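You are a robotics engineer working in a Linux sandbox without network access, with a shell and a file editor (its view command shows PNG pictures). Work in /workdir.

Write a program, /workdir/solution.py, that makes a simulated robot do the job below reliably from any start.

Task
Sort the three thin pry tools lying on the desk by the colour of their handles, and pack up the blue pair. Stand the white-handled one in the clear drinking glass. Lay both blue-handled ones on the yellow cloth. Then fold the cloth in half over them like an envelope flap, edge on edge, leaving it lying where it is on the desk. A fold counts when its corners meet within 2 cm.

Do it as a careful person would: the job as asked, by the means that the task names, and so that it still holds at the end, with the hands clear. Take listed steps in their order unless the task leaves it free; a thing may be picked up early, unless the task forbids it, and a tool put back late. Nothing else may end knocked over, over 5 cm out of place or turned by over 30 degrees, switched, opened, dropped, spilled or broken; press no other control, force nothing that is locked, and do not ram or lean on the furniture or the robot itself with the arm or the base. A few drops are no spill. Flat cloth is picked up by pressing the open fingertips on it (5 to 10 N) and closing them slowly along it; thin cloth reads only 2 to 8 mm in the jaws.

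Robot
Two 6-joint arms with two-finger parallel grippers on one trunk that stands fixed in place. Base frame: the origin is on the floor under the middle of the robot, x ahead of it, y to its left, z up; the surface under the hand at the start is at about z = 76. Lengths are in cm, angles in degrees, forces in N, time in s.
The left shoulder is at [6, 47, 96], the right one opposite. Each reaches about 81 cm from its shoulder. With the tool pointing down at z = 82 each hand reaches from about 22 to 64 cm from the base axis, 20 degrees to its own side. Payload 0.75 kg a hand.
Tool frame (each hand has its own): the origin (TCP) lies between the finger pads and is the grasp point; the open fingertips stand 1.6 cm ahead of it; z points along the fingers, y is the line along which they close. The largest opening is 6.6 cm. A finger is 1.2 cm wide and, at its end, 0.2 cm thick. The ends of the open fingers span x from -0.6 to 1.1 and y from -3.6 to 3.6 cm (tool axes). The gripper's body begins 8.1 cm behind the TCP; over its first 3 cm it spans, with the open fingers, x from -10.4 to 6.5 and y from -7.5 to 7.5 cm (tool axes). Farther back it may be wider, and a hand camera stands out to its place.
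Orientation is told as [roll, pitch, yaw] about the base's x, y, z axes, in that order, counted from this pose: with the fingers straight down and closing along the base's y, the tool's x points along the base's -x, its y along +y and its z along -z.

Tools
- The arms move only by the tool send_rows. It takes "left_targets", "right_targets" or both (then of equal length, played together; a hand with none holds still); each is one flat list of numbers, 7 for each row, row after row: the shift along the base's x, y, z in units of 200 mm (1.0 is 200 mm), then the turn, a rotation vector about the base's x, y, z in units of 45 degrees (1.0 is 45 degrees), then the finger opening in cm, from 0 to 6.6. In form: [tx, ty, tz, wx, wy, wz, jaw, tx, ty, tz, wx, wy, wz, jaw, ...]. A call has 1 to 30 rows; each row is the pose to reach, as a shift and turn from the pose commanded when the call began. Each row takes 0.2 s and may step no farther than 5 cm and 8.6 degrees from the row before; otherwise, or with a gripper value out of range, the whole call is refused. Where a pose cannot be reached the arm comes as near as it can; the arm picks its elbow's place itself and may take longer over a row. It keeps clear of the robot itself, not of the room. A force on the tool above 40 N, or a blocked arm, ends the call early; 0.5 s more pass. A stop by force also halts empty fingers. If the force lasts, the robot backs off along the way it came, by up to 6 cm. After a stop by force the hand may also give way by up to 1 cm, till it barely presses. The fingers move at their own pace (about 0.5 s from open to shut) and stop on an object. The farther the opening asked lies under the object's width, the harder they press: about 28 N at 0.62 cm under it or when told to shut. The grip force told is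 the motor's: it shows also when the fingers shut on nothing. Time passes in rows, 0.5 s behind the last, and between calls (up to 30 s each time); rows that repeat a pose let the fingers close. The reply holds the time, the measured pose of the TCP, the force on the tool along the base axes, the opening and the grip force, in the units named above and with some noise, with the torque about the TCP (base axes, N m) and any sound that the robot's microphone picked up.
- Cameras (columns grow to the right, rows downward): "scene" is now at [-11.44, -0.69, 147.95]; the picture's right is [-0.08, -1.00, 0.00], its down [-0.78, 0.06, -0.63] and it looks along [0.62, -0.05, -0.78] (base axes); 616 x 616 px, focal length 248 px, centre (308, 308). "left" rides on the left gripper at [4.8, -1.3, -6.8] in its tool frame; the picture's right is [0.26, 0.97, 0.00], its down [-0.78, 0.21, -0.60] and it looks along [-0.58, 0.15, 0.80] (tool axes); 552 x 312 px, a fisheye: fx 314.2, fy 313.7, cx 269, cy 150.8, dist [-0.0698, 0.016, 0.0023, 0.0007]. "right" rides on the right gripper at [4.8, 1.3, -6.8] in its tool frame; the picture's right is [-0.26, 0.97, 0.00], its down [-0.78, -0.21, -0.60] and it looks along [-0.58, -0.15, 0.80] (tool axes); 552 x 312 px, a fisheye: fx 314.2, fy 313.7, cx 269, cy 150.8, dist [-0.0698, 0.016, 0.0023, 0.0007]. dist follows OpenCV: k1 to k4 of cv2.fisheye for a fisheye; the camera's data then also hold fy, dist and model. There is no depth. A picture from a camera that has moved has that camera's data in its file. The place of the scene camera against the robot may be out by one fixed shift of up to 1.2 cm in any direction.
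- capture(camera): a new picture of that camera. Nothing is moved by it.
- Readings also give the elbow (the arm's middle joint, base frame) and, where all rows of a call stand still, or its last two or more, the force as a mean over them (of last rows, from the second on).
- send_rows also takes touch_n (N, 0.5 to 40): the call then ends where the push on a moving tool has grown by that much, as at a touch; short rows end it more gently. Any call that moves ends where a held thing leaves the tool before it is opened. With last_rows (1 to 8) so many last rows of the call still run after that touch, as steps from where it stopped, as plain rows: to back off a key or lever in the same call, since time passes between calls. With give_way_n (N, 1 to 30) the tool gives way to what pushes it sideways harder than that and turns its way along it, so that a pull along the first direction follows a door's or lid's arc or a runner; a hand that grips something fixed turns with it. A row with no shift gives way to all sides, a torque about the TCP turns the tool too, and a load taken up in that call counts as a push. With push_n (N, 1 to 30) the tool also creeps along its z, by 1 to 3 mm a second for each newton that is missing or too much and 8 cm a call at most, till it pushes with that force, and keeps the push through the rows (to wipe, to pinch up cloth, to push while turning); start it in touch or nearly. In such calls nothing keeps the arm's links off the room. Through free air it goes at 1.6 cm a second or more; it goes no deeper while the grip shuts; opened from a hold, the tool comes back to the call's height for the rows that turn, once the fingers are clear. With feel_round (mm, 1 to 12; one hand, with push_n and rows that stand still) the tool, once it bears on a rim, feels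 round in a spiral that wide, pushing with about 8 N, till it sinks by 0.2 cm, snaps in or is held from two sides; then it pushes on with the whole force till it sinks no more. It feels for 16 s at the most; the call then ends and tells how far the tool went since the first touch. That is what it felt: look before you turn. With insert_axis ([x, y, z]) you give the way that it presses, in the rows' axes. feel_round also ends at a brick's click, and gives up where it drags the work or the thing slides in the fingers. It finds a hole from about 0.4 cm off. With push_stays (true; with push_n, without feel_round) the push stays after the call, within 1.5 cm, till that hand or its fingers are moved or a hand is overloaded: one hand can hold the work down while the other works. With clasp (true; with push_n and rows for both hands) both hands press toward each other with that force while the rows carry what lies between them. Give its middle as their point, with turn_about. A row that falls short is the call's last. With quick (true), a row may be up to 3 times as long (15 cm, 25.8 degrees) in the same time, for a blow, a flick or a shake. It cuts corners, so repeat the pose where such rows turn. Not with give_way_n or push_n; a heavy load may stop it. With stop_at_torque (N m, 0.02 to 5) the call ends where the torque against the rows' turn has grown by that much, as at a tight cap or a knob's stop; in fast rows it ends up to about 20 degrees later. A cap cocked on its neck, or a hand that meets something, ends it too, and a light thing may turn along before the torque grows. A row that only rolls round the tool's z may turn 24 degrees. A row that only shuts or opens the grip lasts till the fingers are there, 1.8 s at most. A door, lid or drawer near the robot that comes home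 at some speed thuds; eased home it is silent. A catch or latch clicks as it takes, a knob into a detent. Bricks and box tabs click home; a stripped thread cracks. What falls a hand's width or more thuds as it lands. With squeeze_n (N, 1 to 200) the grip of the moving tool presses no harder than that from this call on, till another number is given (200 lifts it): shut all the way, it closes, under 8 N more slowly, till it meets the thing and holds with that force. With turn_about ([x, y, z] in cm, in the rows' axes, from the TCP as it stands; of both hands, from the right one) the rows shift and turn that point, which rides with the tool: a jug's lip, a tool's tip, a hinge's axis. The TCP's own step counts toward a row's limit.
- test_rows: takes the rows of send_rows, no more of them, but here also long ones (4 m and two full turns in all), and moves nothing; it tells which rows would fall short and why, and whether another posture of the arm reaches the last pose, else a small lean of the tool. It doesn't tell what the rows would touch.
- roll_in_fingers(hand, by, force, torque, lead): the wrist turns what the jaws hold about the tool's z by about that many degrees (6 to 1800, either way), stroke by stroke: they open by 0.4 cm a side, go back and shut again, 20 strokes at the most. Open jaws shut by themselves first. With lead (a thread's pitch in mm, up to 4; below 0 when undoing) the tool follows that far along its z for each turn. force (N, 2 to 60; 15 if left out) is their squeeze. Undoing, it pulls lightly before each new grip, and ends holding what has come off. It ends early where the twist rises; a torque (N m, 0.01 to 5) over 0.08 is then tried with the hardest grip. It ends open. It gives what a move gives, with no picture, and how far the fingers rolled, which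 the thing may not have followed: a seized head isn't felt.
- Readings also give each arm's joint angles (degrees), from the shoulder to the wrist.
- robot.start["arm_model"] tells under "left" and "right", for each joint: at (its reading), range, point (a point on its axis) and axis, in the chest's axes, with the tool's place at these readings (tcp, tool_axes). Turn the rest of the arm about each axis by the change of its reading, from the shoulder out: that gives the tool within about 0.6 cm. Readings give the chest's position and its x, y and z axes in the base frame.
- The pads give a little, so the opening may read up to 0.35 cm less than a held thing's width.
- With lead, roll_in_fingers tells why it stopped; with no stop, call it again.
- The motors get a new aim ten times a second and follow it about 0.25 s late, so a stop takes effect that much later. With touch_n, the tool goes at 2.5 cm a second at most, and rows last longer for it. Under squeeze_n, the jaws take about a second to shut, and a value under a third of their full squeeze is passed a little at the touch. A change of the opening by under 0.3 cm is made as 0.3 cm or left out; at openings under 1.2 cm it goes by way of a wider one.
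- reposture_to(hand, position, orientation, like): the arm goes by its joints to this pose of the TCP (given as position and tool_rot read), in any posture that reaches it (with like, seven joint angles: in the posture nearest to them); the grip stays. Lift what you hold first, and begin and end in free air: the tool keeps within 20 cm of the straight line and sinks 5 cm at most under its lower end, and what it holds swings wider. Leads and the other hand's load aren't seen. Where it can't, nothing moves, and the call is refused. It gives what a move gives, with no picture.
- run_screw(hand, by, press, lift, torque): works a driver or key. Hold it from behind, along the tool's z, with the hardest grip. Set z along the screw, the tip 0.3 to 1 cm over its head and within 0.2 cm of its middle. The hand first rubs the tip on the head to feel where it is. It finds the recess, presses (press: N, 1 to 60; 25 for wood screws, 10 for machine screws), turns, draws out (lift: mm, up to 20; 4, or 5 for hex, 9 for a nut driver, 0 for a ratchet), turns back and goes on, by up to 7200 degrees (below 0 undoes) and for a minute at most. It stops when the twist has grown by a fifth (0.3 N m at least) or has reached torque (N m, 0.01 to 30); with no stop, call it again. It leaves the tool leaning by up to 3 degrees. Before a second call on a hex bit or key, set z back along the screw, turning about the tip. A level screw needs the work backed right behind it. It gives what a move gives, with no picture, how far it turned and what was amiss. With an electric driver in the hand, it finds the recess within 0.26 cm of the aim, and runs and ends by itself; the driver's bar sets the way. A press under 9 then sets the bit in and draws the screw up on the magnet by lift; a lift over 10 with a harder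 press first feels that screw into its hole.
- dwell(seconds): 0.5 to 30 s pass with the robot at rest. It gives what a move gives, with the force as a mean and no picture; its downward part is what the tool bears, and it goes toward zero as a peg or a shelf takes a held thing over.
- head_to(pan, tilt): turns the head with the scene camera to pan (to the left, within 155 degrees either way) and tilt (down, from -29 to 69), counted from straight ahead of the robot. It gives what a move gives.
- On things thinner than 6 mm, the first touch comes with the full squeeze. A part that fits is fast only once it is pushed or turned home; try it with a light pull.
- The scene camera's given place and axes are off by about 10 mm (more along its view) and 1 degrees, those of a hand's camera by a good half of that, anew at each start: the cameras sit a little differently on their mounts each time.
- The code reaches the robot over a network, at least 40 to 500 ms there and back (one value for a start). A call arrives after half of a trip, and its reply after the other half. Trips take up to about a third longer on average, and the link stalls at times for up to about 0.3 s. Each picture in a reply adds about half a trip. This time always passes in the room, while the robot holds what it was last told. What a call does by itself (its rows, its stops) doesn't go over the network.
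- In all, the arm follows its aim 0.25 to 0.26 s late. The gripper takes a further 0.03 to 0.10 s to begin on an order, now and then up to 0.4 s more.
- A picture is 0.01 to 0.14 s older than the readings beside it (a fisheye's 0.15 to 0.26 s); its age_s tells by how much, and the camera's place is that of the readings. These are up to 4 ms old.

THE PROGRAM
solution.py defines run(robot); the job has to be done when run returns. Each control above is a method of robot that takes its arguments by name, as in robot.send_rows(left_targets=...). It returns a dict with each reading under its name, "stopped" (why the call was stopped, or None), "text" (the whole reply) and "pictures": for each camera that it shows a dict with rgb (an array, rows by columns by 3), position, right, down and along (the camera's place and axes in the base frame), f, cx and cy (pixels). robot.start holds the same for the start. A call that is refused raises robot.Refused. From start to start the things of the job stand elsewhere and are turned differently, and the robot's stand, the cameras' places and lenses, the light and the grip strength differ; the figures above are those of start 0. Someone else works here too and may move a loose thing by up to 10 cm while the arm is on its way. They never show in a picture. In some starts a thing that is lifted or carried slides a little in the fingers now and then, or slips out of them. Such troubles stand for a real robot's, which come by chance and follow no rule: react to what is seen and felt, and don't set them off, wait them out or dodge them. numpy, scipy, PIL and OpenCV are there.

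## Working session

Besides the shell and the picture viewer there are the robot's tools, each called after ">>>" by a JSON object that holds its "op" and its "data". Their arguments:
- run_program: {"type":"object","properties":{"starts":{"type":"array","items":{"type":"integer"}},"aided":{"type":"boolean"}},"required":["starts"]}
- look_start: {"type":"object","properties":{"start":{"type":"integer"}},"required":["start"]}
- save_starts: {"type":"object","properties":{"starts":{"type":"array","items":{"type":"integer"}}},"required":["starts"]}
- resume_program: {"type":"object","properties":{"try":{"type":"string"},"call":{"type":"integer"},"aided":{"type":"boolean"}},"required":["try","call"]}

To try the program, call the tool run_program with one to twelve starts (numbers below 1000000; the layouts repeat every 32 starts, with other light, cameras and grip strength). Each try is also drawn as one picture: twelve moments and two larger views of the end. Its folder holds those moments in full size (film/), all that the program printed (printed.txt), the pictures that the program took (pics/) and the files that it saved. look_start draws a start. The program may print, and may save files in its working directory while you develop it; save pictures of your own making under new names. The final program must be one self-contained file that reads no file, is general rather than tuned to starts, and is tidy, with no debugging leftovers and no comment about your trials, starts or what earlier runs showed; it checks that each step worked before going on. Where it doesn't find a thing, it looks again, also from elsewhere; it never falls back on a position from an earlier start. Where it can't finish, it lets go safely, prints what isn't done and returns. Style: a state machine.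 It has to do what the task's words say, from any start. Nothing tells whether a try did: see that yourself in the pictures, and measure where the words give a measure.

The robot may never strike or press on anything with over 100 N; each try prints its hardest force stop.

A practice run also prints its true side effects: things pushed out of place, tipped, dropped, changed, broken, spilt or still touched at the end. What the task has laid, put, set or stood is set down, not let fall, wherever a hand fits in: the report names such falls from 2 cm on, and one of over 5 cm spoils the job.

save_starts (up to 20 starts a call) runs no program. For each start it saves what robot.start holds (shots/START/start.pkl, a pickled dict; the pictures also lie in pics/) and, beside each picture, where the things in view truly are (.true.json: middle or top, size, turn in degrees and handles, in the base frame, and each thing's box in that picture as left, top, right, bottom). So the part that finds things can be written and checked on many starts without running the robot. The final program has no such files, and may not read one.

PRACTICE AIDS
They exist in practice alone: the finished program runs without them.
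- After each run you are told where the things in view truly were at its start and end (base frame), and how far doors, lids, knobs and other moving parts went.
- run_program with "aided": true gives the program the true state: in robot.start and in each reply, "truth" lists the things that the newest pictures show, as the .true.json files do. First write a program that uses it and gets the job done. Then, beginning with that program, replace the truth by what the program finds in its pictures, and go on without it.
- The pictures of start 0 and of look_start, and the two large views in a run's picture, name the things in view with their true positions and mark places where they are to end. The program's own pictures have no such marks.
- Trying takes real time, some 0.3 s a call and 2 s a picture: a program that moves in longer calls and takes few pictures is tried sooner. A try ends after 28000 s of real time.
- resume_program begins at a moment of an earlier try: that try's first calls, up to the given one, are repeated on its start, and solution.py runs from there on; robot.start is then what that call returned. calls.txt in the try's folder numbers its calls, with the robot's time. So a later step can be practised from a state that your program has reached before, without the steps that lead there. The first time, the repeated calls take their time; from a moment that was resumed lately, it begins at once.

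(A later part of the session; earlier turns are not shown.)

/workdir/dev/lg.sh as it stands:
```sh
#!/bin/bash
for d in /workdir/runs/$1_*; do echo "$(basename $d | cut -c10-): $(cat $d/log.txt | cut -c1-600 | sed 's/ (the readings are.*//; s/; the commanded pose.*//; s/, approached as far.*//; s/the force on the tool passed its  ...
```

```bash
cd /workdir; sed -n 300,570p dev/t.py; cat dev/d.py; cat dev/quiet.py
```

```text
            if sight @ scene.axes[2] < 0.998 * length(sight):
                self.robot.head_to(pan=bearing(sight), tilt=bearing([length(sight[XY]), -sight[Z]]))
                scene = self.see_scene()
                corners = find_cloth(scene, DESK)
            if corners is not None:
                self.cloth = Cloth(corners)
                return scene
        raise Setback("the cloth is not to be seen")

    def check_camera(self, arm):
        """Measures where a hand's camera sits, with the fingertips against the bright cloth."""
        yaw = bearing(self.cloth.middle - arm.shoulder[XY])
        for back, height in ((6.0, LOW + 1.0), (9.0, LOW), (4.0, LOW - 2.0)):
            hover = arm.drawn_in(pose(self.cloth.middle - back * heading(yaw), height, yaw))
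            if length(hover[XY] - self.cloth.middle) < self.cloth.size / 2 - 3.0:
                shift = camera_shift(self.rig.look_from(arm, hover, CLEAR), arm)
                if shift is not None:
                    arm.camera_shift = shift
                    return

    def note_tool_spot(self, scene):
        cloth = self.cloth
        blue = [tool.middle for tool in blue_tools(scene, cloth.middle, 45.0, DESK, 0.15)]
        self.tool_spot = min(blue, key=lambda middle: length(middle - cloth.middle),
                             default=cloth.point(7.0, cloth.size / 2 + 8.0))

    def align_scene_camera(self, scene):
        """Corrects the scene camera by a corner of the cloth that the hand sees from close by."""
        cloth = self.cloth
        side = np.sign(cloth.place(self.tool_spot)[1])
        supposed = cloth.near_corner(side)
        corner, _ = self.see_corner(self.arm, supposed, cloth.ahead + 135.0 * side, cloth.ahead)
        rays = [scene.axes @ (np.r_[point, CLOTH_TOP] - scene.origin) for point in (corner, supposed)]
        turn = Rotation.from_rotvec(np.cross(*rays) / np.prod([length(ray) for ray in rays])).as_matrix()
        self.scene_turn, scene.axes = turn @ self.scene_turn, turn @ scene.axes
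        self.cloth = Cloth(find_cloth(scene, DESK))
        self.note_tool_spot(scene)

    def see_corner(self, arm, near, outward, yaw):
        """Looks at a corner of the cloth from close by; where that fails, searches from higher up."""
        def look(spot, distance, off_fingers, half):
            q = arm.viewpoint(np.r_[spot, CLOTH_TOP], distance, yaw, off_fingers)
            return cloth_corner(self.rig.look_from(arm, q, CLEAR), spot, outward, CLOTH_TOP, half)

        found = look(near, 21.0, 26.0, 7.0)
        for aside in (0.0, 5.0, -5.0):
            if found:
                return found
            rough = look(near + aside * heading(yaw + 90.0), 29.0, 32.0, 13.0)
            found = rough and (look(rough[0], 21.0, 24.0, 7.0) or rough)
        if found:
            return found
        raise Setback("a corner of the cloth is not to be seen")

    def views_round(self, first=None):
        """Looks from above at a likely spot, then at the tools' place and its surroundings."""
        arm = self.arm
        spots = [self.tool_spot + self.cloth.vector(*offset) for offset in SEARCH]
        for spot in spots if first is None else [first, *spots]:
            q = arm.viewpoint(np.r_[spot, DESK], 31.0, self.cloth.ahead, 23.0, 0.0 if arm.holding else OPEN)
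            if arm.stretch(q) < REACH:
                yield self.rig.look_from(arm, q, CLEAR), spot

    def see_glass(self, near, distance, off_fingers):
        """Looks down into the glass until it is where the hand looks; returns that view, or None."""
        arm = self.arm
        for _ in range(4):
            yaw = bearing(near - arm.shoulder[XY])
            rim = np.r_[near, DESK + GLASS_HEIGHT]
            q = arm.viewpoint(rim, distance, yaw, off_fingers, 0.0 if arm.holding else OPEN)
            view = self.rig.look_from(arm, q, CLEAR)
            glass, share = glass_rim(view, near, 11.0, DESK)
            if share < 0.55 or self.cloth.place(glass)[0] > self.cloth.size + 2.0:
                return None
            if length(glass - near) < 2.0:
                self.glass = glass
                return view
            near = glass
        return None

    def loose_tools(self, view, colour, near, half, least_score):
        """The tools of that colour that are not yet where they belong, the likeliest first."""
        if colour == "white":
            tools = white_tools(view, near, half, DESK)
        else:
            tools = [tool for tool in blue_tools(view, near, half, DESK, 0.1) if not self.cloth.will_cover(tool)]
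            tools.sort(key=lambda tool: length(tool.middle - near))
        return [tool for tool in tools if tool.score > least_score and length(tool.middle - self.tool_spot) < 36.0
                and not behind_glass(view, tool.middle, self.glass, DESK)]

    def find_tool(self, colour):
        """Searches for a loose tool and makes sure of it from straight above, where its blade shows best."""
        arm = self.arm
        for view, spot in self.views_round(self.last_seen.pop(colour, None)):
            for rough in self.loose_tools(view, colour, spot, 22.0, 0.45)[:2]:
                radial = bearing(rough.middle - arm.shoulder[XY])
                yaw = min(rough.yaw, rough.yaw + 180.0, key=lambda yaw: abs(wrap(yaw - radial)))
                above = self.rig.look_from(arm, arm.viewpoint(np.r_[rough.middle, DESK], 23.0, yaw, 33.0), CLEAR)
                for tool in self.loose_tools(above, colour, rough.middle, 14.0, 0.6):
                    return tool
        raise Setback(f"no {colour} tool is to be seen")

    # ------------------------------------------------------------ handling

    def park(self):
        self.rig.play({arm: self.rig.route(arm, pose(arm.shoulder[XY] + 30.0 * heading(-30.0 * np.sign(arm.shoulder[1])),
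                                                     HIGH + 3.0, 0.0, jaw=0.0 if arm.holding else OPEN), HIGH)
                       for arm in self.rig.arms})

    def pick(self, colour):
        """Finds a tool, comes down on its handle while watching that it stays, and lifts it."""
        arm, rig = self.arm, self.rig
        tool = self.find_tool(colour)
        self.last_seen[colour] = tool.middle
        for height, allowed in ((4.2, 2.8), (2.0, 0.8)):
            handle = tool.point(GRIP_FROM_BUTT[colour])
            if height > 3.0:
                rig.move(arm, arm.unwound(pose(handle, LOW, tool.yaw, jaw=4.0)), step=2.0)
            else:
                rig.move(arm, changed(arm.aim, yaw=arm.aim[YAW] + wrap(tool.yaw - arm.at[YAW])))
            rig.steer({arm: np.r_[handle, DESK + height]}, 1.0, 0.3)
            tool = next((seen for seen in self.loose_tools(rig.look(arm), colour, tool.middle, 10.0, 0.5)
                         if length(seen.middle - tool.middle) < allowed and abs(wrap(seen.yaw - tool.yaw)) < 10.0), None)
            if tool is None:
                raise Setback(f"the {colour} tool is not where it was")
        rig.grip([arm], [2.2])
        rig.press(arm, np.r_[tool.point(GRIP_FROM_BUTT[colour]), DESK], 3.5)
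        self.picked_at = arm.at.copy()
        rig.ease(arm)
        rig.grip([arm], [1.7, 1.2, 0.0, 0.0, 0.0, 0.0])
        self.expect_held()
        rig.shift(arm, (0.0, 0.0, 4.0), 1.0)
        self.expect_held()
        del self.last_seen[colour]

    def expect_held(self):
        if not 0.3 < self.arm.gap < 1.6:
            raise Setback("the tool is not in the fingers")

    def packing_pose(self, depth):
        """The pose that lays the held tool at that depth of the cloth, as near its middle as the arm reaches."""
        arm, cloth = self.arm, self.cloth
        side = np.sign(cloth.place(arm.shoulder[XY])[1])
        for left in side * np.arange(2.5, 10.0, 0.5):
            q = pose(cloth.point(depth, left), self.picked_at[Z] + 0.7, cloth.ahead - 90.0 * side, jaw=0.0)
            if arm.stretch(q) < REACH - 1.0:
                break
        return q

    def way_into_glass(self):
        """The pose in which the held tool stands in the glass, and a path to a point above that."""
        arm = self.arm
        tip = np.array([GRIP_FROM_BUTT["white"] - TOOL_LENGTH, 0.0, -TOOL_RADIUS])
        for toward in self.cloth.ahead + np.array([90.0, 75.0, 60.0, 45.0, 30.0, 15.0, 0.0, -30.0, -60.0, -90.0]):
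            standing = pose((0.0, 0.0), 0.0, toward + 180.0, 68.0 * heading(toward), 0.0)
            standing[XYZ] = np.r_[self.glass - 1.2 * heading(toward), DESK + GLASS_FLOOR + 0.3] - axes_of(standing) @ tip
            standing = arm.unwound(standing)
            above = changed(standing, z=standing[Z] + GLASS_HEIGHT + 3.0)
            path = self.rig.route(arm, above, above[Z])
            if arm.stretch(standing) < REACH - 2.0 and self.rig.can_follow(arm, path + glide(above, standing)):
                self.leans_toward = toward
                return standing, path
        raise Setback("the hand cannot get to the glass")

    def pinch_pose(self, arm, grip):
        """Fingers astride a corner, about along its diagonal, in reach and clear of the glass; or None."""
        for turn in sorted(np.arange(-36.0, 37.0, 4.0), key=abs):
            outward = grip.diagonal + turn
            yaw = min(outward + 90.0, outward - 90.0,
                      key=lambda yaw: abs(wrap(yaw - bearing(grip.corner - arm.shoulder[XY]))))
            spot = grip.corner + (PINCH_GAP - PINCH_JAW / 2) * heading(outward) + PAD_OFFSET * heading(yaw)
            poses = (pose(spot, CLOTH_TOP, yaw, lean * heading(yaw), PINCH_JAW) for lean in range(28))
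            q = next((q for q in poses if arm.stretch(q) < REACH - 0.5), None)
            if q is not None and length((tcp_of(q) + axes_of(q) @ arm.eye)[XY] - self.glass) > GLASS_RADIUS + 2.3:
                return arm.unwound(q)
        return None

    def pinch(self, arm, grip):
        """Slides a far corner against the outer finger, so that its tip rises into the jaws."""
        rig = self.rig
        grip.corner, points = self.see_corner(arm, grip.corner, grip.diagonal, bearing(grip.corner - arm.shoulder[XY]))
        if abs(wrap(points - grip.diagonal)) > 12.0:
            grip.diagonal = points
        q = self.pinch_pose(arm, grip)
        if q is None:
            raise Setback("a far corner of the cloth is out of reach")
        rig.move(arm, *(arm.drawn_in(changed(q, z=z, jaw=2.6)) for z in (arm.aim[Z], LOW + 1.0)), step=2.0)
        offset = q[XY] - grip.corner
        while True:
            try:
                self.come_down_on(arm, grip, offset + grip.inset * self.cloth.vector(0.35, -grip.side))
                break
            except Blocked:
                rig.move(arm, changed(arm.aim, z=arm.aim[Z] + 3.0, jaw=2.6), step=1.0)
                grip.inset += 0.7
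                if grip.inset > 2.5:
                    raise
        rig.grip([arm], [*np.arange(PINCH_JAW - 0.4, 1.1, -0.4), 0.0, 0.0, 0.0, 0.0])
        if not arm.holding:
            raise Setback("the fingers missed the cloth")
        outward = q[YAW] + 90.0 * np.sign(wrap(grip.diagonal - q[YAW]))
        grip.yaw_ahead = q[YAW] + wrap(self.cloth.ahead - outward)
        grip.askew = wrap(outward - grip.diagonal)
        grip.lean = length(q[LEAN])

    def come_down_on(self, arm, grip, offset):
        """Brings the open fingertips to bear at an offset from the corner, looking at it on the way."""
        rig = self.rig
        for height in (3.4, 1.6):
            rig.steer({arm: np.r_[grip.corner + offset, CLOTH_TOP + height]}, 1.0 if height > 3.0 else 0.6, 0.25)
            found = cloth_corner(rig.look(arm), grip.corner, grip.diagonal, CLOTH_TOP, 3.5)
            if found:
                grip.corner = found[0]
            rig.steer({arm: np.r_[grip.corner + offset, CLOTH_TOP + height]}, 0.6)
        rig.grip([arm], [PINCH_JAW])
        rig.press(arm, np.r_[grip.corner + offset, CLOTH_TOP], PINCH_FORCE)

    # ------------------------------------------------------------ setbacks

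    def recover(self, state):
        """Gets the hands clear after a setback and tells where to go on."""
        try:
            if state in (self.carry_flap, self.land_flap):
                empty = [arm for arm in self.grips if not arm.holding]
                if len(empty) < len(self.grips):
                    for arm in empty:
                        del self.grips[arm]
                        self.rig.grip([arm], [3.0])
                        self.rise(arm)
                    return state
            if state in (self.stand_white, self.lay_blue, self.find_glass) and self.arm.holding:
                self.rise(self.arm)
                return state
            self.let_go()
        except (Setback, self.robot.Refused) as trouble:
            print(f"recovering: {trouble}")
        return self.after_setback.get(state, state)

    def rise(self, arm):
        if arm.at[Z] < CLEAR:
            self.rig.move(arm, arm.drawn_in(changed(arm.aim, z=arm.aim[Z] + CLEAR - arm.at[Z])), step=1.5)

    def let_go(self):
        for arm in self.rig.arms:
            if arm.aim[JAW] == 0.0:
                self.rig.grip([arm], [1.3, 2.0, 3.0, 3.0])
            self.rise(arm)

    def finish(self):
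        try:
            if self.arm and self.arm.holding and not self.grips:
                self.rig.travel(self.arm, changed(self.picked_at, z=LOW, jaw=0.0), CLEAR)
                self.rig.steer({self.arm: self.picked_at[XYZ] + [0.0, 0.0, 0.4]})
            self.let_go()
            self.park()
        except (Setback, self.robot.Refused) as trouble:
            print(f"parking: {trouble}")
        print("Not done: " + "; ".join(self.todo) if self.todo else "Done.")


def arch(start, end, top, rows=34):
    """Poses from start to end along an arch whose top has the given height."""
    rise, fall = max(top - start[Z], 0.1), max(top - end[Z], 0.1)
    middle = rise ** (2 / 3) / (rise ** (2 / 3) + fall ** (2 / 3))
    return [changed(start + u * (end - start), z=top - rise * abs(u / middle - 1.0) ** 1.5, jaw=0.0)
            for u in np.linspace(0.0, 1.0, rows + 1)[1:]]


def run(robot):
    Job(robot).run()

import pickle, os, sys
np.set_printoptions(precision=1, suppress=True, linewidth=200)
def ticket(kind):
    for i in range(100):
        try: os.mkdir(f'/workdir/dev/tick/{kind}{i}'); return i
        except FileExistsError: pass
class Spy:
    def __init__(s,r): s.r=r; s.start=r.start; s.Refused=r.Refused; s.last=r.start; s.n=0; s.job=None; s.truth=None
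    def __getattr__(s,k): return getattr(s.r,k)
    def send_rows(s,**k): s.last=s.r.send_rows(**k); return s.last
    def capture(s,camera):
        r=s.r.capture(camera=camera); f=sys._getframe(1)
        while f.f_code.co_name in('look','look_from','see_scene','<genexpr>','<dictcomp>'): f=f.f_back
        s.truth=r.get('truth')
        pickle.dump({**s.last,**r,'cal':{a.side:a.camera_shift for a in s.job.rig.arms}},open(f"cap_{s.n:02d}_{f.f_code.co_name.replace('_','')}_{camera}.pkl",'wb')); s.n+=1
        return r
def report(job,tag):
    job.robot.capture(camera='scene'); T=job.robot.truth
    if not T: return
    for t in T:
        if 'cloth' in t['name']:
            c=np.array(t['own_corners']); f=job.cloth.ahead; E=np.array([[*heading(f),0],[*heading(f+90),0],[0,0,1]])
            if tag=='pinched': print('z',c[3,2],c[2,2],*[f'g{a.gap}/{a.aim[YAW]:.0f}/{g.inset:.1f}' for a,g in job.grips.items()],end=' '); job.c0=getattr(job,'c0',c)
            elif tag=='held': print(tag,E@(c[3]-c[0]),E@(c[2]-c[1]),'lag',*[round((E@a.lag)[1],1) for a in job.grips],end=' ')
            else: print(tag,E@(c[3]-c[0]),E@(c[2]-c[1]),round(length(c[3]-c[0]),1),round(length(c[2]-c[1]),1),'drag',(E@(c[0]-job.c0[0]))[:2],(E@(c[1]-job.c0[1]))[:2],end=' ')
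def hook(name,after):
    old=getattr(Job,name)
    def new(self,*a):
        r=old(self,*a); after(self); return r
    new.__name__=name; setattr(Job,name,new)
_pinch=Job.pinch
def pinched(self,arm,grip): _pinch(self,arm,grip); self.robot.capture(camera=arm.side)
Job.pinch=pinched
hook('pinch_corners',lambda j:report(j,'pinched'))
hook('land_flap',lambda j:report(j,'held'))
hook('release_flap',lambda j:report(j,'LAID'))
_press=Rig.press
def press(self,arm,spot,force):
    L=[]; sh=self.shift
    def shift(a,by,**k): sh(a,by,**k); L.append(np.r_[a.at[XYZ]-spot,a.lag[Z],a.force])
    self.shift=shift
    try:
        _press(self,arm,spot,force)
        if force>5: self.robot.capture(camera=arm.side)
    finally:
        del self.shift; open('press.txt','a').write(f'{arm.side} {spot} yaw {arm.aim[YAW]:.0f} lean {length(arm.aim[LEAN]):.0f}\n'+np.array2string(np.array(L),precision=2)+'\n')
Rig.press=press
_ease=Rig.ease
def ease(self,arm):
    z=arm.at[Z]; _ease(self,arm); self.ez=z
Rig.ease=ease
_exp=Job.expect_held
def exp(self):
    if getattr(self.rig,'ez',None): print(f'e{self.arm.at[Z]-self.rig.ez:.2f}',end=' '); self.rig.ez=None
    _exp(self)
Job.expect_held=exp
_steer=Rig.steer
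def steer(self,goals,*a):
    pl=self.play
    def play(p): pl(p); self.fmax=max(getattr(self,'fmax',0),*[a.force[2] for a in p])
    self.play=play
    try: _steer(self,goals,*a)
    finally: del self.play
Rig.steer=steer
hook('finish',lambda j:print('fmax',getattr(j.rig,'fmax',0)))
def aligned(j):
    T=[np.array(t['own_corners']) for t in j.robot.start.get('truth') or [] if 'cloth' in t['name']]
    if T: c=j.cloth; print('al',round(np.degrees(Rotation.from_matrix(j.scene_turn).magnitude()),1),round(max(length(T[0][k,:2]-q) for k,q in enumerate((c.near_corner(1),c.near_corner(-1),c.far_corner(-1),c.far_corner(1)))),1),end=' ')
hook('align_scene_camera',aligned)
PAR=[{}]; PAR1=[{}]; ONLY_FOLD=False
def run(robot):
    one=robot.start['head pan, tilt'][0]<-25 or robot.start['right_position'][1]<-30; k=ticket('one' if one else 'two'); P=PAR1 if one else PAR; p=P[k%len(P)]; print(k,' '.join(f'{a}={b}' for a,b in p.items()))
    for key,v in p.items():
        if key[-1] in '012': n=['SECOND_CORNER','FIRST_CORNER','BOTH_CORNERS'][int(key[-1])]; globals()[n]=globals()[n]._replace(**{key[:-1]:v})
        else: globals()[key]=v
    spy=Spy(robot); job=Job(spy); spy.job=job
    if ONLY_FOLD: job.pick_white=job.check_cloth; job.todo=job.todo[2:]
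    job.run()

_run=run
def run(robot):
    import sys,traceback
    with open('log.txt','w') as f:
        o=sys.stdout; sys.stdout=f
        try: _run(robot)
        except Exception as e: print('CRASH',repr(e)[:120],[(t.name,t.lineno) for t in traceback.extract_tb(e.__traceback__)][1:])
        finally: sys.stdout=o
```

>>> {"op": "run_program", "data": {"starts": [18,50,82,114,146,178,11,43], "aided": true}}

```text
start 18: the program ran to its end; ended at 419 s after 352 calls; force stops 0; side effects: none; picture: runs/040_start18/film.png
truly, at the start (base frame, cm): pry tool middle [59.6, -32.7, 76.4], turned -135.0 degrees; beaker top [64.9, -49.8, 77.2], turned 30.0 degrees; pry tool middle [56.0, -36.2, 76.4], turned -135.0 degrees; microfibre cloth middle [44.5, -61.9, 76.3], its own corners [[44.8, -38.2, 76.3], [21.8, -61.0, 76.4], [44.1, -84.4, 76.5], [67.0, -61.7, 76.7]], 100% lying open; pry tool middle [52.5, -39.8, 76.4], turned -135.0 degrees; right desk area top [44.6, -61.8, 76.0], turned -135.0 degrees; rinsing glass middle [64.9, -49.8, 80.6], turned 30.0 degrees
truly, at the end (base frame, cm): pry tool middle [65.5, -48.7, 82.6], turned 61.0 degrees; beaker top [64.9, -49.8, 77.2], turned 30.0 degrees; microfibre cloth middle [38.3, -54.6, 77.1], its own corners [[45.7, -38.9, 76.3], [22.1, -60.9, 76.4], [22.3, -58.3, 76.3], [48.9, -41.7, 77.0]], 42% lying open; right desk area top [44.6, -61.8, 76.0], turned -135.0 degrees; rinsing glass middle [64.9, -49.8, 80.6], turned 30.0 degrees
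truly, parts that move: task lamp switch slides from 0 (shut) to 7 (open) mm: 0 at the start, 0 to 0 on the way, 0 at the end; start button slides from 0 (shut) to 3 (open) mm: -0 at the start, -0 to -0 on the way, -0 at the end; select button slides from 0 (shut) to 3 (open) mm: -0 at the start, -0 to -0 on the way, -0 at the end; joystick turns from 0 (shut) to -12 (open) degrees: -0 at the start, -0 to -0 on the way, -0 at the end; b button slides from 0 (shut) to 3 (open) mm: -0 at the start, -0 to -0 on the way, -0 at the end; arcade control panel turns from 0 (shut) to 75 (open) degrees: -0 at the start, -0 to -0 on the way, -0 at the end; y button slides from 0 (shut) to 3 (open) mm: -0 at the start, -0 to -0 on the way, -0 at the end; x button slides from 0 (shut) to 3 (open) mm: -0 at the start, -0 to -0 on the way, -0 at the end

start 50: the program ran to its end; ended at 405 s after 336 calls; force stops 0; side effects: none; picture: runs/040_start50/film.png
truly, at the start (base frame, cm): pry tool middle [59.6, -32.7, 76.4], turned -135.0 degrees; beaker top [64.9, -49.8, 77.2], turned 30.0 degrees; pry tool middle [56.0, -36.2, 76.4], turned -135.0 degrees; microfibre cloth middle [44.5, -61.9, 76.3], its own corners [[44.8, -38.3, 76.3], [21.8, -61.0, 76.4], [44.1, -84.4, 76.5], [67.0, -61.7, 76.7]], 100% lying open; pry tool middle [52.5, -39.8, 76.4], turned -135.0 degrees; right desk area top [44.5, -61.8, 76.0], turned -135.0 degrees; rinsing glass middle [64.9, -49.8, 80.6], turned 30.0 degrees
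truly, at the end (base frame, cm): pry tool middle [65.4, -48.7, 82.6], turned 134.0 degrees; beaker top [64.9, -49.8, 77.2], turned 30.0 degrees; pry tool middle [38.5, -57.1, 76.8], turned -43.0 degrees; microfibre cloth middle [38.6, -55.6, 76.8], its own corners [[45.2, -39.1, 76.3], [22.3, -61.9, 76.4], [22.4, -60.2, 77.4], [45.2, -38.6, 77.4]], 51% lying open; pry tool middle [36.3, -55.3, 76.8], turned -44.0 degrees; right desk area top [44.5, -61.8, 76.0], turned -135.0 degrees; rinsing glass middle [64.9, -49.8, 80.6], turned 30.0 degrees
truly, parts that move: start button slides from 0 (shut) to 3 (open) mm: -0 at the start, -0 to -0 on the way, -0 at the end; joystick turns from 0 (shut) to -12 (open) degrees: -0 at the start, -0 to -0 on the way, -0 at the end; r button slides from 0 (shut) to 3 (open) mm: -0 at the start, -0 to -0 on the way, -0 at the end; arcade control panel turns from 0 (shut) to 75 (open) degrees: -0 at the start, -0 to -0 on the way, -0 at the end; select button slides from 0 (shut) to 3 (open) mm: -0 at the start, -0 to -0 on the way, -0 at the end; b button slides from 0 (shut) to 3 (open) mm: -0 at the start, -0 to -0 on the way, -0 at the end; a button slides from 0 (shut) to 3 (open) mm: -0 at the start, -0 to -0 on the way, -0 at the end; y button slides from 0 (shut) to 3 (open) mm: -0 at the start, -0 to -0 on the way, -0 at the end

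start 82: the program ran to its end; ended at 481 s after 342 calls; force stops 0; side effects: none; picture: runs/040_start82/film.png
truly, at the start (base frame, cm): pry tool middle [59.6, -32.7, 76.4], turned -135.0 degrees; beaker top [64.9, -49.8, 77.2], turned 30.0 degrees; pry tool middle [56.0, -36.2, 76.4], turned -135.0 degrees; microfibre cloth middle [44.5, -61.9, 76.3], its own corners [[44.8, -38.3, 76.3], [21.8, -61.0, 76.4], [44.1, -84.4, 76.5], [67.0, -61.7, 76.7]], 100% lying open; pry tool middle [52.5, -39.8, 76.4], turned -135.0 degrees; right desk area top [44.5, -61.8, 76.0], turned -135.0 degrees; rinsing glass middle [64.9, -49.8, 80.6], turned 30.0 degrees
truly, at the end (base frame, cm): pry tool middle [65.8, -49.1, 82.6], turned 162.0 degrees; beaker top [64.9, -49.8, 77.2], turned 30.0 degrees; pry tool middle [38.1, -57.6, 76.8], turned 132.0 degrees; microfibre cloth middle [38.0, -54.7, 77.0], its own corners [[45.0, -38.8, 76.3], [22.0, -61.3, 76.3], [21.4, -59.1, 76.3], [47.8, -41.6, 77.0]], 44% lying open; right desk area top [44.5, -61.8, 76.0], turned -135.0 degrees; rinsing glass middle [64.9, -49.8, 80.6], turned 30.0 degrees
truly, parts that move: task lamp switch slides from 0 (shut) to 7 (open) mm: 0 at the start, 0 to 0 on the way, 0 at the end; start button slides from 0 (shut) to 3 (open) mm: -0 at the start, -0 to -0 on the way, -0 at the end; joystick turns from 0 (shut) to -12 (open) degrees: -0 at the start, -0 to -0 on the way, -0 at the end; arcade control panel turns from 0 (shut) to 75 (open) degrees: -0 at the start, -0 to -0 on the way, -0 at the end; select button slides from 0 (shut) to 3 (open) mm: -0 at the start, -0 to -0 on the way, -0 at the end; b button slides from 0 (shut) to 3 (open) mm: -0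 at the start, -0 to -0 on the way, -0 at the end; a button slides from 0 (shut) to 3 (open) mm: -0 at the start, -0 to -0 on the way, -0 at the end; r button slides from 0 (shut) to 3 (open) mm: -0 at the start, -0 to -0 on the way, -0 at the end

start 114: the program ran to its end; ended at 265 s after 208 calls; force stops 0; side effects: spudger on the floor; picture: runs/040_start114/film.png
truly, at the start (base frame, cm): pry tool middle [59.6, -32.7, 76.4], turned -135.0 degrees; beaker top [64.9, -49.8, 77.2], turned 30.0 degrees; pry tool middle [56.0, -36.2, 76.4], turned -135.0 degrees; microfibre cloth middle [44.5, -61.9, 76.3], its own corners [[44.8, -38.2, 76.3], [21.8, -61.0, 76.4], [44.1, -84.4, 76.5], [67.0, -61.7, 76.7]], 100% lying open; pry tool middle [52.5, -39.8, 76.4], turned -135.0 degrees; right desk area top [44.6, -61.8, 76.0], turned -135.0 degrees; rinsing glass middle [64.9, -49.8, 80.6], turned 30.0 degrees
truly, at the end (base frame, cm): pry tool middle [49.2, -30.1, 0.3], turned -94.0 degrees; beaker top [64.9, -49.8, 77.2], turned 30.0 degrees; pry tool middle [56.0, -36.2, 76.4], turned -135.0 degrees; microfibre cloth middle [44.5, -61.9, 76.3], its own corners [[44.8, -38.2, 76.3], [21.8, -61.0, 76.4], [44.1, -84.4, 76.5], [67.0, -61.7, 76.7]], 100% lying open; pry tool middle [52.5, -39.8, 76.4], turned -135.0 degrees; right desk area top [44.6, -61.8, 76.0], turned -135.0 degrees; rinsing glass middle [64.9, -49.8, 80.6], turned 30.0 degrees
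truly, parts that move: task lamp switch slides from 0 (shut) to 7 (open) mm: 0 at the start, 0 to 0 on the way, 0 at the end; joystick turns from 0 (shut) to -12 (open) degrees: -0 at the start, -0 to -0 on the way, -0 at the end; arcade control panel turns from 0 (shut) to 75 (open) degrees: -0 at the start, -0 to -0 on the way, -0 at the end; r button slides from 0 (shut) to 3 (open) mm: -0 at the start, -0 to -0 on the way, -0 at the end; start button slides from 0 (shut) to 3 (open) mm: -0 at the start, -0 to -0 on the way, -0 at the end; select button slides from 0 (shut) to 3 (open) mm: -0 at the start, -0 to -0 on the way, -0 at the end; b button slides from 0 (shut) to 3 (open) mm: -0 at the start, -0 to -0 on the way, -0 at the end; a button slides from 0 (shut) to 3 (open) mm: -0 at the start, -0 to -0 on the way, -0 at the end

start 146: the program ran to its end; ended at 394 s after 338 calls; force stops 0; side effects: none; picture: runs/040_start146/film.png
truly, at the start (base frame, cm): pry tool middle [59.6, -32.7, 76.4], turned -135.0 degrees; beaker top [64.9, -49.8, 77.2], turned 30.0 degrees; pry tool middle [56.0, -36.2, 76.4], turned -135.0 degrees; microfibre cloth middle [44.5, -61.9, 76.3], its own corners [[44.8, -38.2, 76.3], [21.8, -61.0, 76.4], [44.1, -84.4, 76.5], [67.0, -61.7, 76.7]], 100% lying open; pry tool middle [52.5, -39.8, 76.4], turned -135.0 degrees; right desk area top [44.6, -61.8, 76.0], turned -135.0 degrees
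truly, at the end (base frame, cm): pry tool middle [65.5, -48.8, 82.6], turned 154.0 degrees; beaker top [64.9, -49.8, 77.2], turned 30.0 degrees; microfibre cloth middle [38.5, -55.1, 77.2], its own corners [[45.7, -39.1, 76.3], [21.9, -60.8, 76.4], [23.4, -59.7, 77.0], [49.4, -42.1, 77.0]], 42% lying open; pry tool middle [38.5, -57.5, 76.8], turned 133.0 degrees; right desk area top [44.6, -61.8, 76.0], turned -135.0 degrees; rinsing glass middle [64.9, -49.8, 80.6], turned 30.0 degrees
truly, parts that move: start button slides from 0 (shut) to 3 (open) mm: -0 at the start, -0 to -0 on the way, -0 at the end; select button slides from 0 (shut) to 3 (open) mm: -0 at the start, -0 to -0 on the way, -0 at the end; b button slides from 0 (shut) to 3 (open) mm: -0 at the start, -0 to -0 on the way, -0 at the end; joystick turns from 0 (shut) to -12 (open) degrees: -0 at the start, -0 to -0 on the way, -0 at the end; a button slides from 0 (shut) to 3 (open) mm: -0 at the start, -0 to -0 on the way, -0 at the end; arcade control panel turns from 0 (shut) to 75 (open) degrees: -0 at the start, -0 to -0 on the way, -0 at the end; y button slides from 0 (shut) to 3 (open) mm: -0 at the start, -0 to -0 on the way, -0 at the end; x button slides from 0 (shut) to 3 (open) mm: -0 at the start, -0 to -0 on the way, -0 at the end

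start 178: the program ran to its end; ended at 412 s after 348 calls; force stops 0; side effects: none; picture: runs/040_start178/film.png
truly, at the start (base frame, cm): pry tool middle [59.6, -32.7, 76.4], turned -135.0 degrees; beaker top [64.9, -49.8, 77.2], turned 30.0 degrees; pry tool middle [56.0, -36.2, 76.4], turned -135.0 degrees; microfibre cloth middle [44.5, -61.9, 76.3], its own corners [[44.8, -38.2, 76.3], [21.8, -61.0, 76.4], [44.1, -84.4, 76.5], [67.0, -61.7, 76.7]], 100% lying open; pry tool middle [52.5, -39.8, 76.4], turned -135.0 degrees; right desk area top [44.6, -61.8, 76.0], turned -135.0 degrees; rinsing glass middle [64.9, -49.8, 80.6], turned 30.0 degrees; task lamp switch middle [41.3, -85.4, 78.8], slid to 0.0 (shut 0.0, open 0.7)
truly, at the end (base frame, cm): pry tool middle [65.4, -48.6, 82.6], turned 38.0 degrees; beaker top [64.9, -49.8, 77.2], turned 30.0 degrees; microfibre cloth middle [38.2, -55.0, 77.1], its own corners [[45.6, -39.3, 76.3], [21.9, -61.3, 76.5], [24.3, -61.8, 76.8], [47.4, -39.8, 77.0]], 42% lying open; right desk area top [44.6, -61.8, 76.0], turned -135.0 degrees; rinsing glass middle [64.9, -49.8, 80.6], turned 30.0 degrees
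truly, parts that move: task lamp switch slides from 0 (shut) to 7 (open) mm: 0 at the start, 0 to 0 on the way, 0 at the end; select button slides from 0 (shut) to 3 (open) mm: -0 at the start, -0 to -0 on the way, -0 at the end; start button slides from 0 (shut) to 3 (open) mm: -0 at the start, -0 to -0 on the way, -0 at the end; b button slides from 0 (shut) to 3 (open) mm: -0 at the start, -0 to -0 on the way, -0 at the end; a button slides from 0 (shut) to 3 (open) mm: -0 at the start, -0 to -0 on the way, -0 at the end; arcade control panel turns from 0 (shut) to 75 (open) degrees: -0 at the start, -0 to -0 on the way, -0 at the end; joystick turns from 0 (shut) to -12 (open) degrees: -0 at the start, -0 to -0 on the way, -0 at the end; y button slides from 0 (shut) to 3 (open) mm: -0 at the start, -0 to -0 on the way, -0 at the end

start 11: the program ran to its end; ended at 373 s after 332 calls; force stops 0; side effects: none; picture: runs/040_start11/film.png
truly, at the start (base frame, cm): pry tool middle [59.6, -32.7, 76.4], turned -135.0 degrees; beaker top [64.8, -51.4, 77.2], turned 140.0 degrees; pry tool middle [56.0, -36.2, 76.4], turned -135.0 degrees; microfibre cloth middle [44.5, -61.9, 76.3], its own corners [[44.8, -38.3, 76.3], [21.8, -61.0, 76.4], [44.1, -84.4, 76.5], [67.0, -61.7, 76.7]], 100% lying open; pry tool middle [52.5, -39.8, 76.4], turned -135.0 degrees; right desk area top [44.5, -61.8, 76.0], turned -135.0 degrees; rinsing glass middle [64.8, -51.4, 80.6], turned 140.0 degrees
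truly, at the end (base frame, cm): pry tool middle [65.9, -51.1, 82.6], turned 124.0 degrees; beaker top [64.8, -51.4, 77.2], turned 140.0 degrees; microfibre cloth middle [38.4, -55.8, 76.7], its own corners [[45.8, -38.9, 76.3], [21.9, -60.6, 76.4], [21.2, -60.3, 77.0], [45.0, -38.8, 77.1]], 53% lying open; right desk area top [44.5, -61.8, 76.0], turned -135.0 degrees
truly, parts that move: task lamp switch slides from 0 (shut) to 7 (open) mm: 0 at the start, 0 to 0 on the way, 0 at the end; start button slides from 0 (shut) to 3 (open) mm: -0 at the start, -0 to -0 on the way, -0 at the end; b button slides from 0 (shut) to 3 (open) mm: -0 at the start, -0 to -0 on the way, -0 at the end; joystick turns from 0 (shut) to -12 (open) degrees: -0 at the start, -0 to -0 on the way, -0 at the end; arcade control panel turns from 0 (shut) to 75 (open) degrees: -0 at the start, -0 to -0 on the way, -0 at the end; y button slides from 0 (shut) to 3 (open) mm: -0 at the start, -0 to -0 on the way, -0 at the end; select button slides from 0 (shut) to 3 (open) mm: -0 at the start, -0 to -0 on the way, -0 at the end; a button slides from 0 (shut) to 3 (open) mm: -0 at the start, -0 to -0 on the way, -0 at the end

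start 43: the program ran to its end; ended at 426 s after 329 calls; force stops 0; side effects: none; picture: runs/040_start43/film.png
truly, at the start (base frame, cm): pry tool middle [59.6, -32.7, 76.4], turned -135.0 degrees; beaker top [64.8, -51.4, 77.2], turned 140.0 degrees; pry tool middle [56.0, -36.2, 76.4], turned -135.0 degrees; microfibre cloth middle [44.5, -61.9, 76.3], its own corners [[44.8, -38.3, 76.3], [21.8, -61.0, 76.4], [44.1, -84.4, 76.5], [67.0, -61.7, 76.7]], 100% lying open; pry tool middle [52.5, -39.8, 76.4], turned -135.0 degrees; right desk area top [44.5, -61.8, 76.0], turned -135.0 degrees
truly, at the end (base frame, cm): pry tool middle [66.0, -51.2, 82.6], turned 175.0 degrees; beaker top [64.8, -51.4, 77.2], turned 140.0 degrees; microfibre cloth middle [38.6, -56.1, 76.7], its own corners [[46.5, -39.5, 76.3], [21.9, -60.3, 76.4], [21.2, -60.2, 77.1], [45.8, -39.5, 77.2]], 53% lying open; pry tool middle [37.7, -56.9, 76.8], turned -61.0 degrees; right desk area top [44.5, -61.8, 76.0], turned -135.0 degrees
truly, parts that move: start button slides from 0 (shut) to 3 (open) mm: -0 at the start, -0 to -0 on the way, -0 at the end; select button slides from 0 (shut) to 3 (open) mm: -0 at the start, -0 to -0 on the way, -0 at the end; b button slides from 0 (shut) to 3 (open) mm: -0 at the start, -0 to -0 on the way, -0 at the end; joystick turns from 0 (shut) to -12 (open) degrees: -0 at the start, -0 to -0 on the way, -0 at the end; a button slides from 0 (shut) to 3 (open) mm: -0 at the start, -0 to -0 on the way, -0 at the end; arcade control panel turns from 0 (shut) to 75 (open) degrees: -0 at the start, -0 to -0 on the way, -0 at the end; r button slides from 0 (shut) to 3 (open) mm: -0 at the start, -0 to -0 on the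 way, -0 at the end; y button slides from 0 (shut) to 3 (open) mm: -0 at the start, -0 to -0 on the way, -0 at the end
```

```bash
cd /workdir; bash dev/lg.sh 040; cat runs/040_start114/log.txt; ls runs/040_start114
```

```text
178: 0 peak1=12.5 lift1=3.3 al 2.9 0.9 e0.05 e0.08 pick_blue: the blue tool is not where it was e0.03 z 76.7 76.5 g0.65/-1/0.7 held [19.9 -7.4 0.5] [2.2 0.4 2.6] lag 0.1 LAID [20. -7.2 0.5] [1.7 0. 2.1] 21.3 2.7 drag [1.2 0.4] [-1.2 0.5] z 76.9 76.9 g0.63/44/0.0 held [2.4 0.6 0.5] [2. 1.3 0.3] lag -0.1 LAID [1.6 0.9 0.7] [2. 1.4 0.3] 2.0 2.5 drag [0.8 0.4] [-1.1 0.4] Not done: fold the cloth fmax 7.7 
11: 1 peak1=14.5 lift1=4.0 al 0.4 2.5 e0.04 e0.06 e0.04 z 76.7 76.9 g0.56/-4/0.7 held [26. -14.3 0.2] [2.8 -1.1 3.1] lag 0.0 LAID [26. -14.3 0.2] [1.9 -2.9 1.9] 29.7 3.9 drag [1.1 0.5] [-0.9 0.3] z 77.0 78.5 g0.43/41/0.0 held [1. -1.5 2.6] [-0.7 -0.2 0.6] lag -0.4 LAID [-0.6 -0.5 0.8] [-0.7 -0.3 0.6] 1.1 1.0 drag [0.9 0.6] [-1.2 0.6] Done. fmax 8.3 
146: 2 peak1=12.5 lift1=3.3 al 0.8 1.4 e0.02 pick_blue: the blue tool is not where it was e0.05 e0.02 z 76.7 76.6 g0.57/-0/0.7 held [17.3 -7.5 0.7] [2.5 0.1 2.4] lag 0.1 LAID [17.3 -7.4 0.7] [1.1 -0.1 2.6] 18.8 2.8 drag [2. 0.6] [-1.6 0.6] z 77.1 76.9 g0.57/45/0.0 held [5.1 0.6 0.6] [0.2 1.9 0.6] lag -0.0 LAID [4.7 0.5 0.7] [0.3 1.8 0.6] 4.8 2.0 drag [0.7 0.6] [-1.4 0.7] Not done: fold the cloth fmax 7.9 
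114: 3 peak1=14.5 lift1=4.0 al 1.2 1.4 e0.06 stand_white: stopped in row 7 (right hand): the held thing left the tool pick_white: no white tool is to be seen pick_white: no white tool is to be seen pick_white: no white tool is to be seen pick_white: no white tool is to be seen pick_white: no white tool is to be seen pick_white: no white tool is to be seen Not done: stand the white tool in the glass; lay both blue tools on the cloth; fold the cloth fmax 4.3 
18: 4 peak1=12.5 lift1=3.3 al 1.0 0.8 e0.04 pick_blue: the blue tool is not where it was e0.10 e0.18 z 76.7 77.1 g0.48/-0/0.7 held [17. -7.4 0.9] [2.3 0.4 2.6] lag 0.1 LAID [17. -7.3 0.9] [0.7 -0.6 2.5] 18.6 2.7 drag [1.4 0.4] [-1.3 0.5] z 77.0 80.0 g0.57/45/0.0 held [4.4 0.3 0.8] [-1.7 2. -0.1] lag -0.0 LAID [4.2 0.3 0.7] [-1.7 2. -0.1] 4.3 2.6 drag [0.6 0.6] [-1.2 0.8] Not done: fold the cloth fmax 8.1 
43: 5 peak1=14.5 lift1=4.0 al 0.6 3.2 e0.01 e0.06 e0.07 z 76.7 77.4 g0.25/-0/0.7 held [24.8 -17. 0.2] [2.6 -1. 3.] lag 0.2 LAID [24.8 -17. 0.2] [1.4 -3.3 1.7] 30.1 4.0 drag [1.5 0.5] [-1.3 0.7] z 77.0 78.5 g0.42/45/0.0 held [0.8 -1.8 2.7] [-0.4 -0.4 0.7] lag -0.5 LAID [-0.5 -0.5 0.9] [-0.6 -0.4 0.7] 1.1 1.0 drag [1.6 0.7] [-1.6 1.1] Done. fmax 8.3 
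82: 6 peak1=12.5 lift1=3.3 al 0.7 3.0 e0.04 e0.04 e0.07 z 76.7 76.5 g0.45/-4/0.7 held [16.9 -7.3 0.9] [2.7 0.7 1.9] lag 0.0 LAID [16.9 -7.3 0.9] [2.2 -2.5 2.1] 18.4 3.9 drag [1.6 0.5] [-1.2 0.3] z 77.1 79.3 g0.64/41/0.0 held [4.2 0.1 0.8] [-2.1 1. 0.] lag -0.0 LAID [4. 0.3 0.7] [-2.1 1. 0.] 4.0 2.3 drag [-0.1 0.2] [-1. 0.4] Not done: fold the cloth fmax 7.8 
50: 7 peak1=14.5 lift1=4.0 al 1.2 2.0 e0.03 e0.04 e0.03 z 76.7 76.4 g0.5/-2/0.7 held [26.5 -15. 0.2] [2.5 0.3 1.7] lag 0.1 LAID [26.4 -15. 0.2] [2.5 -4.2 1.7] 30.4 5.2 drag [0.3 0.2] [-0.3 -0.] z 77.3 77.7 g0.53/43/0.0 held [0.7 -1.2 3.] [-1.2 1.2 1.] lag -0.1 LAID [-0.4 0.3 1.1] [-1.2 1.2 1.] 1.2 2.0 drag [0.3 0.2] [-0.5 0.2] Done. fmax 8.1 
3 peak1=14.5 lift1=4.0
al 1.2 1.4 e0.06 stand_white: stopped in row 7 (right hand): the held thing left the tool; the commanded pose is now the measured one
pick_white: no white tool is to be seen
pick_white: no white tool is to be seen
pick_white: no white tool is to be seen
pick_white: no white tool is to be seen
pick_white: no white tool is to be seen
pick_white: no white tool is to be seen
Not done: stand the white tool in the glass; lay both blue tools on the cloth; fold the cloth
fmax 4.3
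calls.txt
cap_00_seecloth_scene.pkl
cap_01_seecloth_scene.pkl
cap_02_checkcamera_right.pkl
cap_03_seecorner_right.pkl
cap_04_viewsround_right.pkl
cap_05_seeglass_right.pkl
cap_06_viewsround_right.pkl
cap_07_findtool_right.pkl
cap_08_pick_right.pkl
cap_09_pick_right.pkl
cap_10_viewsround_right.pkl
cap_11_viewsround_right.pkl
cap_12_viewsround_right.pkl
cap_13_viewsround_right.pkl
cap_14_viewsround_right.pkl
cap_15_viewsround_right.pkl
cap_16_viewsround_right.pkl
cap_17_viewsround_right.pkl
cap_18_viewsround_right.pkl
cap_19_viewsround_right.pkl
cap_20_viewsround_right.pkl
cap_21_viewsround_right.pkl
cap_22_viewsround_right.pkl
cap_23_viewsround_right.pkl
cap_24_viewsround_right.pkl
cap_25_viewsround_right.pkl
cap_26_viewsround_right.pkl
cap_27_viewsround_right.pkl
cap_28_viewsround_right.pkl
cap_29_viewsround_right.pkl
cap_30_viewsround_right.pkl
cap_31_viewsround_right.pkl
cap_32_viewsround_right.pkl
cap_33_viewsround_right.pkl
cap_34_viewsround_right.pkl
cap_35_viewsround_right.pkl
cap_36_viewsround_right.pkl
cap_37_viewsround_right.pkl
cap_38_viewsround_right.pkl
cap_39_viewsround_right.pkl
cap_40_viewsround_right.pkl
cap_41_viewsround_right.pkl
cap_42_viewsround_right.pkl
cap_43_viewsround_right.pkl
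cap_44_viewsround_right.pkl
cap_45_viewsround_right.pkl
cap_46_viewsround_right.pkl
cap_47_viewsround_right.pkl
cap_48_viewsround_right.pkl
cap_49_viewsround_right.pkl
cap_50_viewsround_right.pkl
cap_51_viewsround_right.pkl
cap_52_viewsround_right.pkl
cap_53_viewsround_right.pkl
cap_54_viewsround_right.pkl
cap_55_viewsround_right.pkl
cap_56_viewsround_right.pkl
cap_57_viewsround_right.pkl
film
film.png
log.txt
pics
press.txt
printed.txt
solution.py
```

View /workdir/runs/040_start114/film.png

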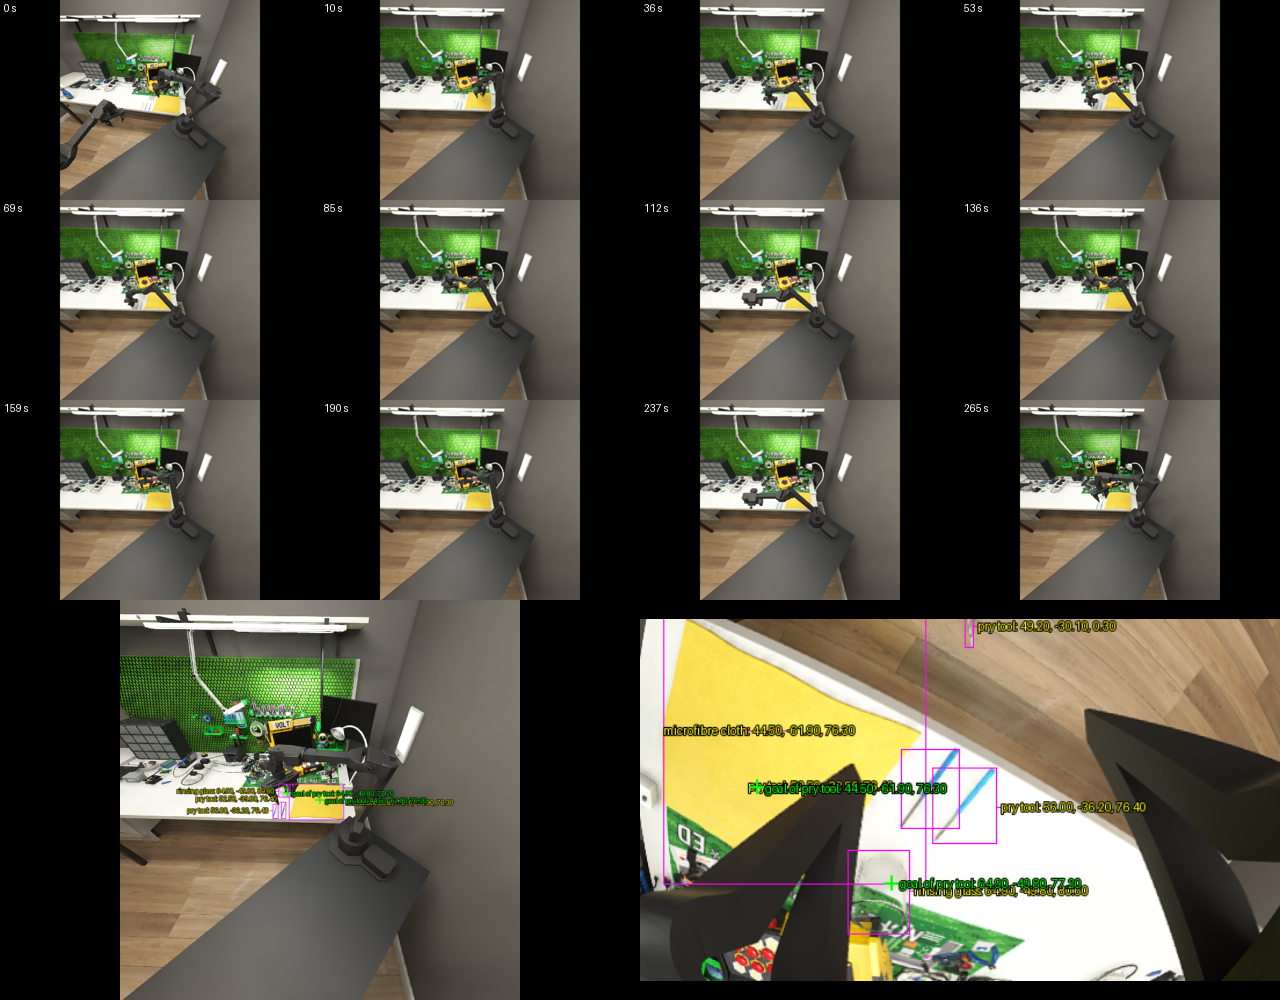

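```bash
cd /workdir; sed -n 40,85p runs/040_start114/calls.txt | cut -c1-260; cat runs/040_start114/press.txt | tail -12
```

```text
40 46.9 s send_rows
41 48.2 s send_rows
42 49.5 s send_rows
43 50.7 s send_rows
44 52.0 s send_rows
45 53.3 s send_rows
46 54.3 s send_rows
47 55.4 s send_rows
48 56.4 s send_rows
49 57.4 s send_rows
50 58.4 s send_rows
51 59.4 s send_rows
52 60.5 s send_rows
53 61.5 s send_rows
54 62.5 s send_rows
55 63.6 s send_rows
56 64.6 s send_rows
57 65.6 s send_rows
58 66.7 s send_rows
59 68.9 s send_rows
60 70.4 s send_rows
61 72.3 s send_rows
62 74.1 s send_rows
63 75.2 s send_rows
64 76.2 s send_rows
65 77.0 s send_rows
66 77.2 s capture
67 80.3 s send_rows
68 81.1 s send_rows
69 81.3 s capture
70 84.6 s send_rows
71 85.4 s send_rows
72 85.5 s capture
73 88.1 s send_rows
74 88.9 s send_rows
75 89.0 s capture
76 91.5 s send_rows
77 92.5 s send_rows
78 92.6 s capture
79 96.0 s send_rows
80 96.8 s send_rows
81 96.9 s capture
82 99.6 s send_rows
83 100.4 s send_rows
84 100.6 s capture
85 104.2 s send_rows
right [ 57.1 -30.5  76. ] yaw -48 lean 0
[[  0.12   0.06   2.03  -0.28 -21.58  -6.51   2.66]
 [  0.27   0.09   1.99  -0.07   2.56   1.31   4.49]
 [  0.1   -0.05   1.67  -0.14   5.61   2.45   4.26]
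 [  0.04  -0.09   1.4   -0.16   6.03   2.32   3.91]
 [ -0.    -0.1    1.28  -0.03   6.52   1.39   4.26]
 [ -0.11  -0.07   0.95  -0.11  -8.67  -3.36   4.33]
 [ -0.16  -0.02   0.62  -0.19 -17.22  -6.47   3.7 ]
 [ -0.15  -0.02   0.37  -0.19 -17.81  -6.09   4.22]
 [ -0.04   0.05   0.28  -0.03  -8.35  -3.17   4.41]
 [ -0.02   0.04   0.09   0.03 -16.82  -6.45   5.66]
 [  0.03   0.07   0.08   0.27  -9.37  -3.59   9.78]]
```

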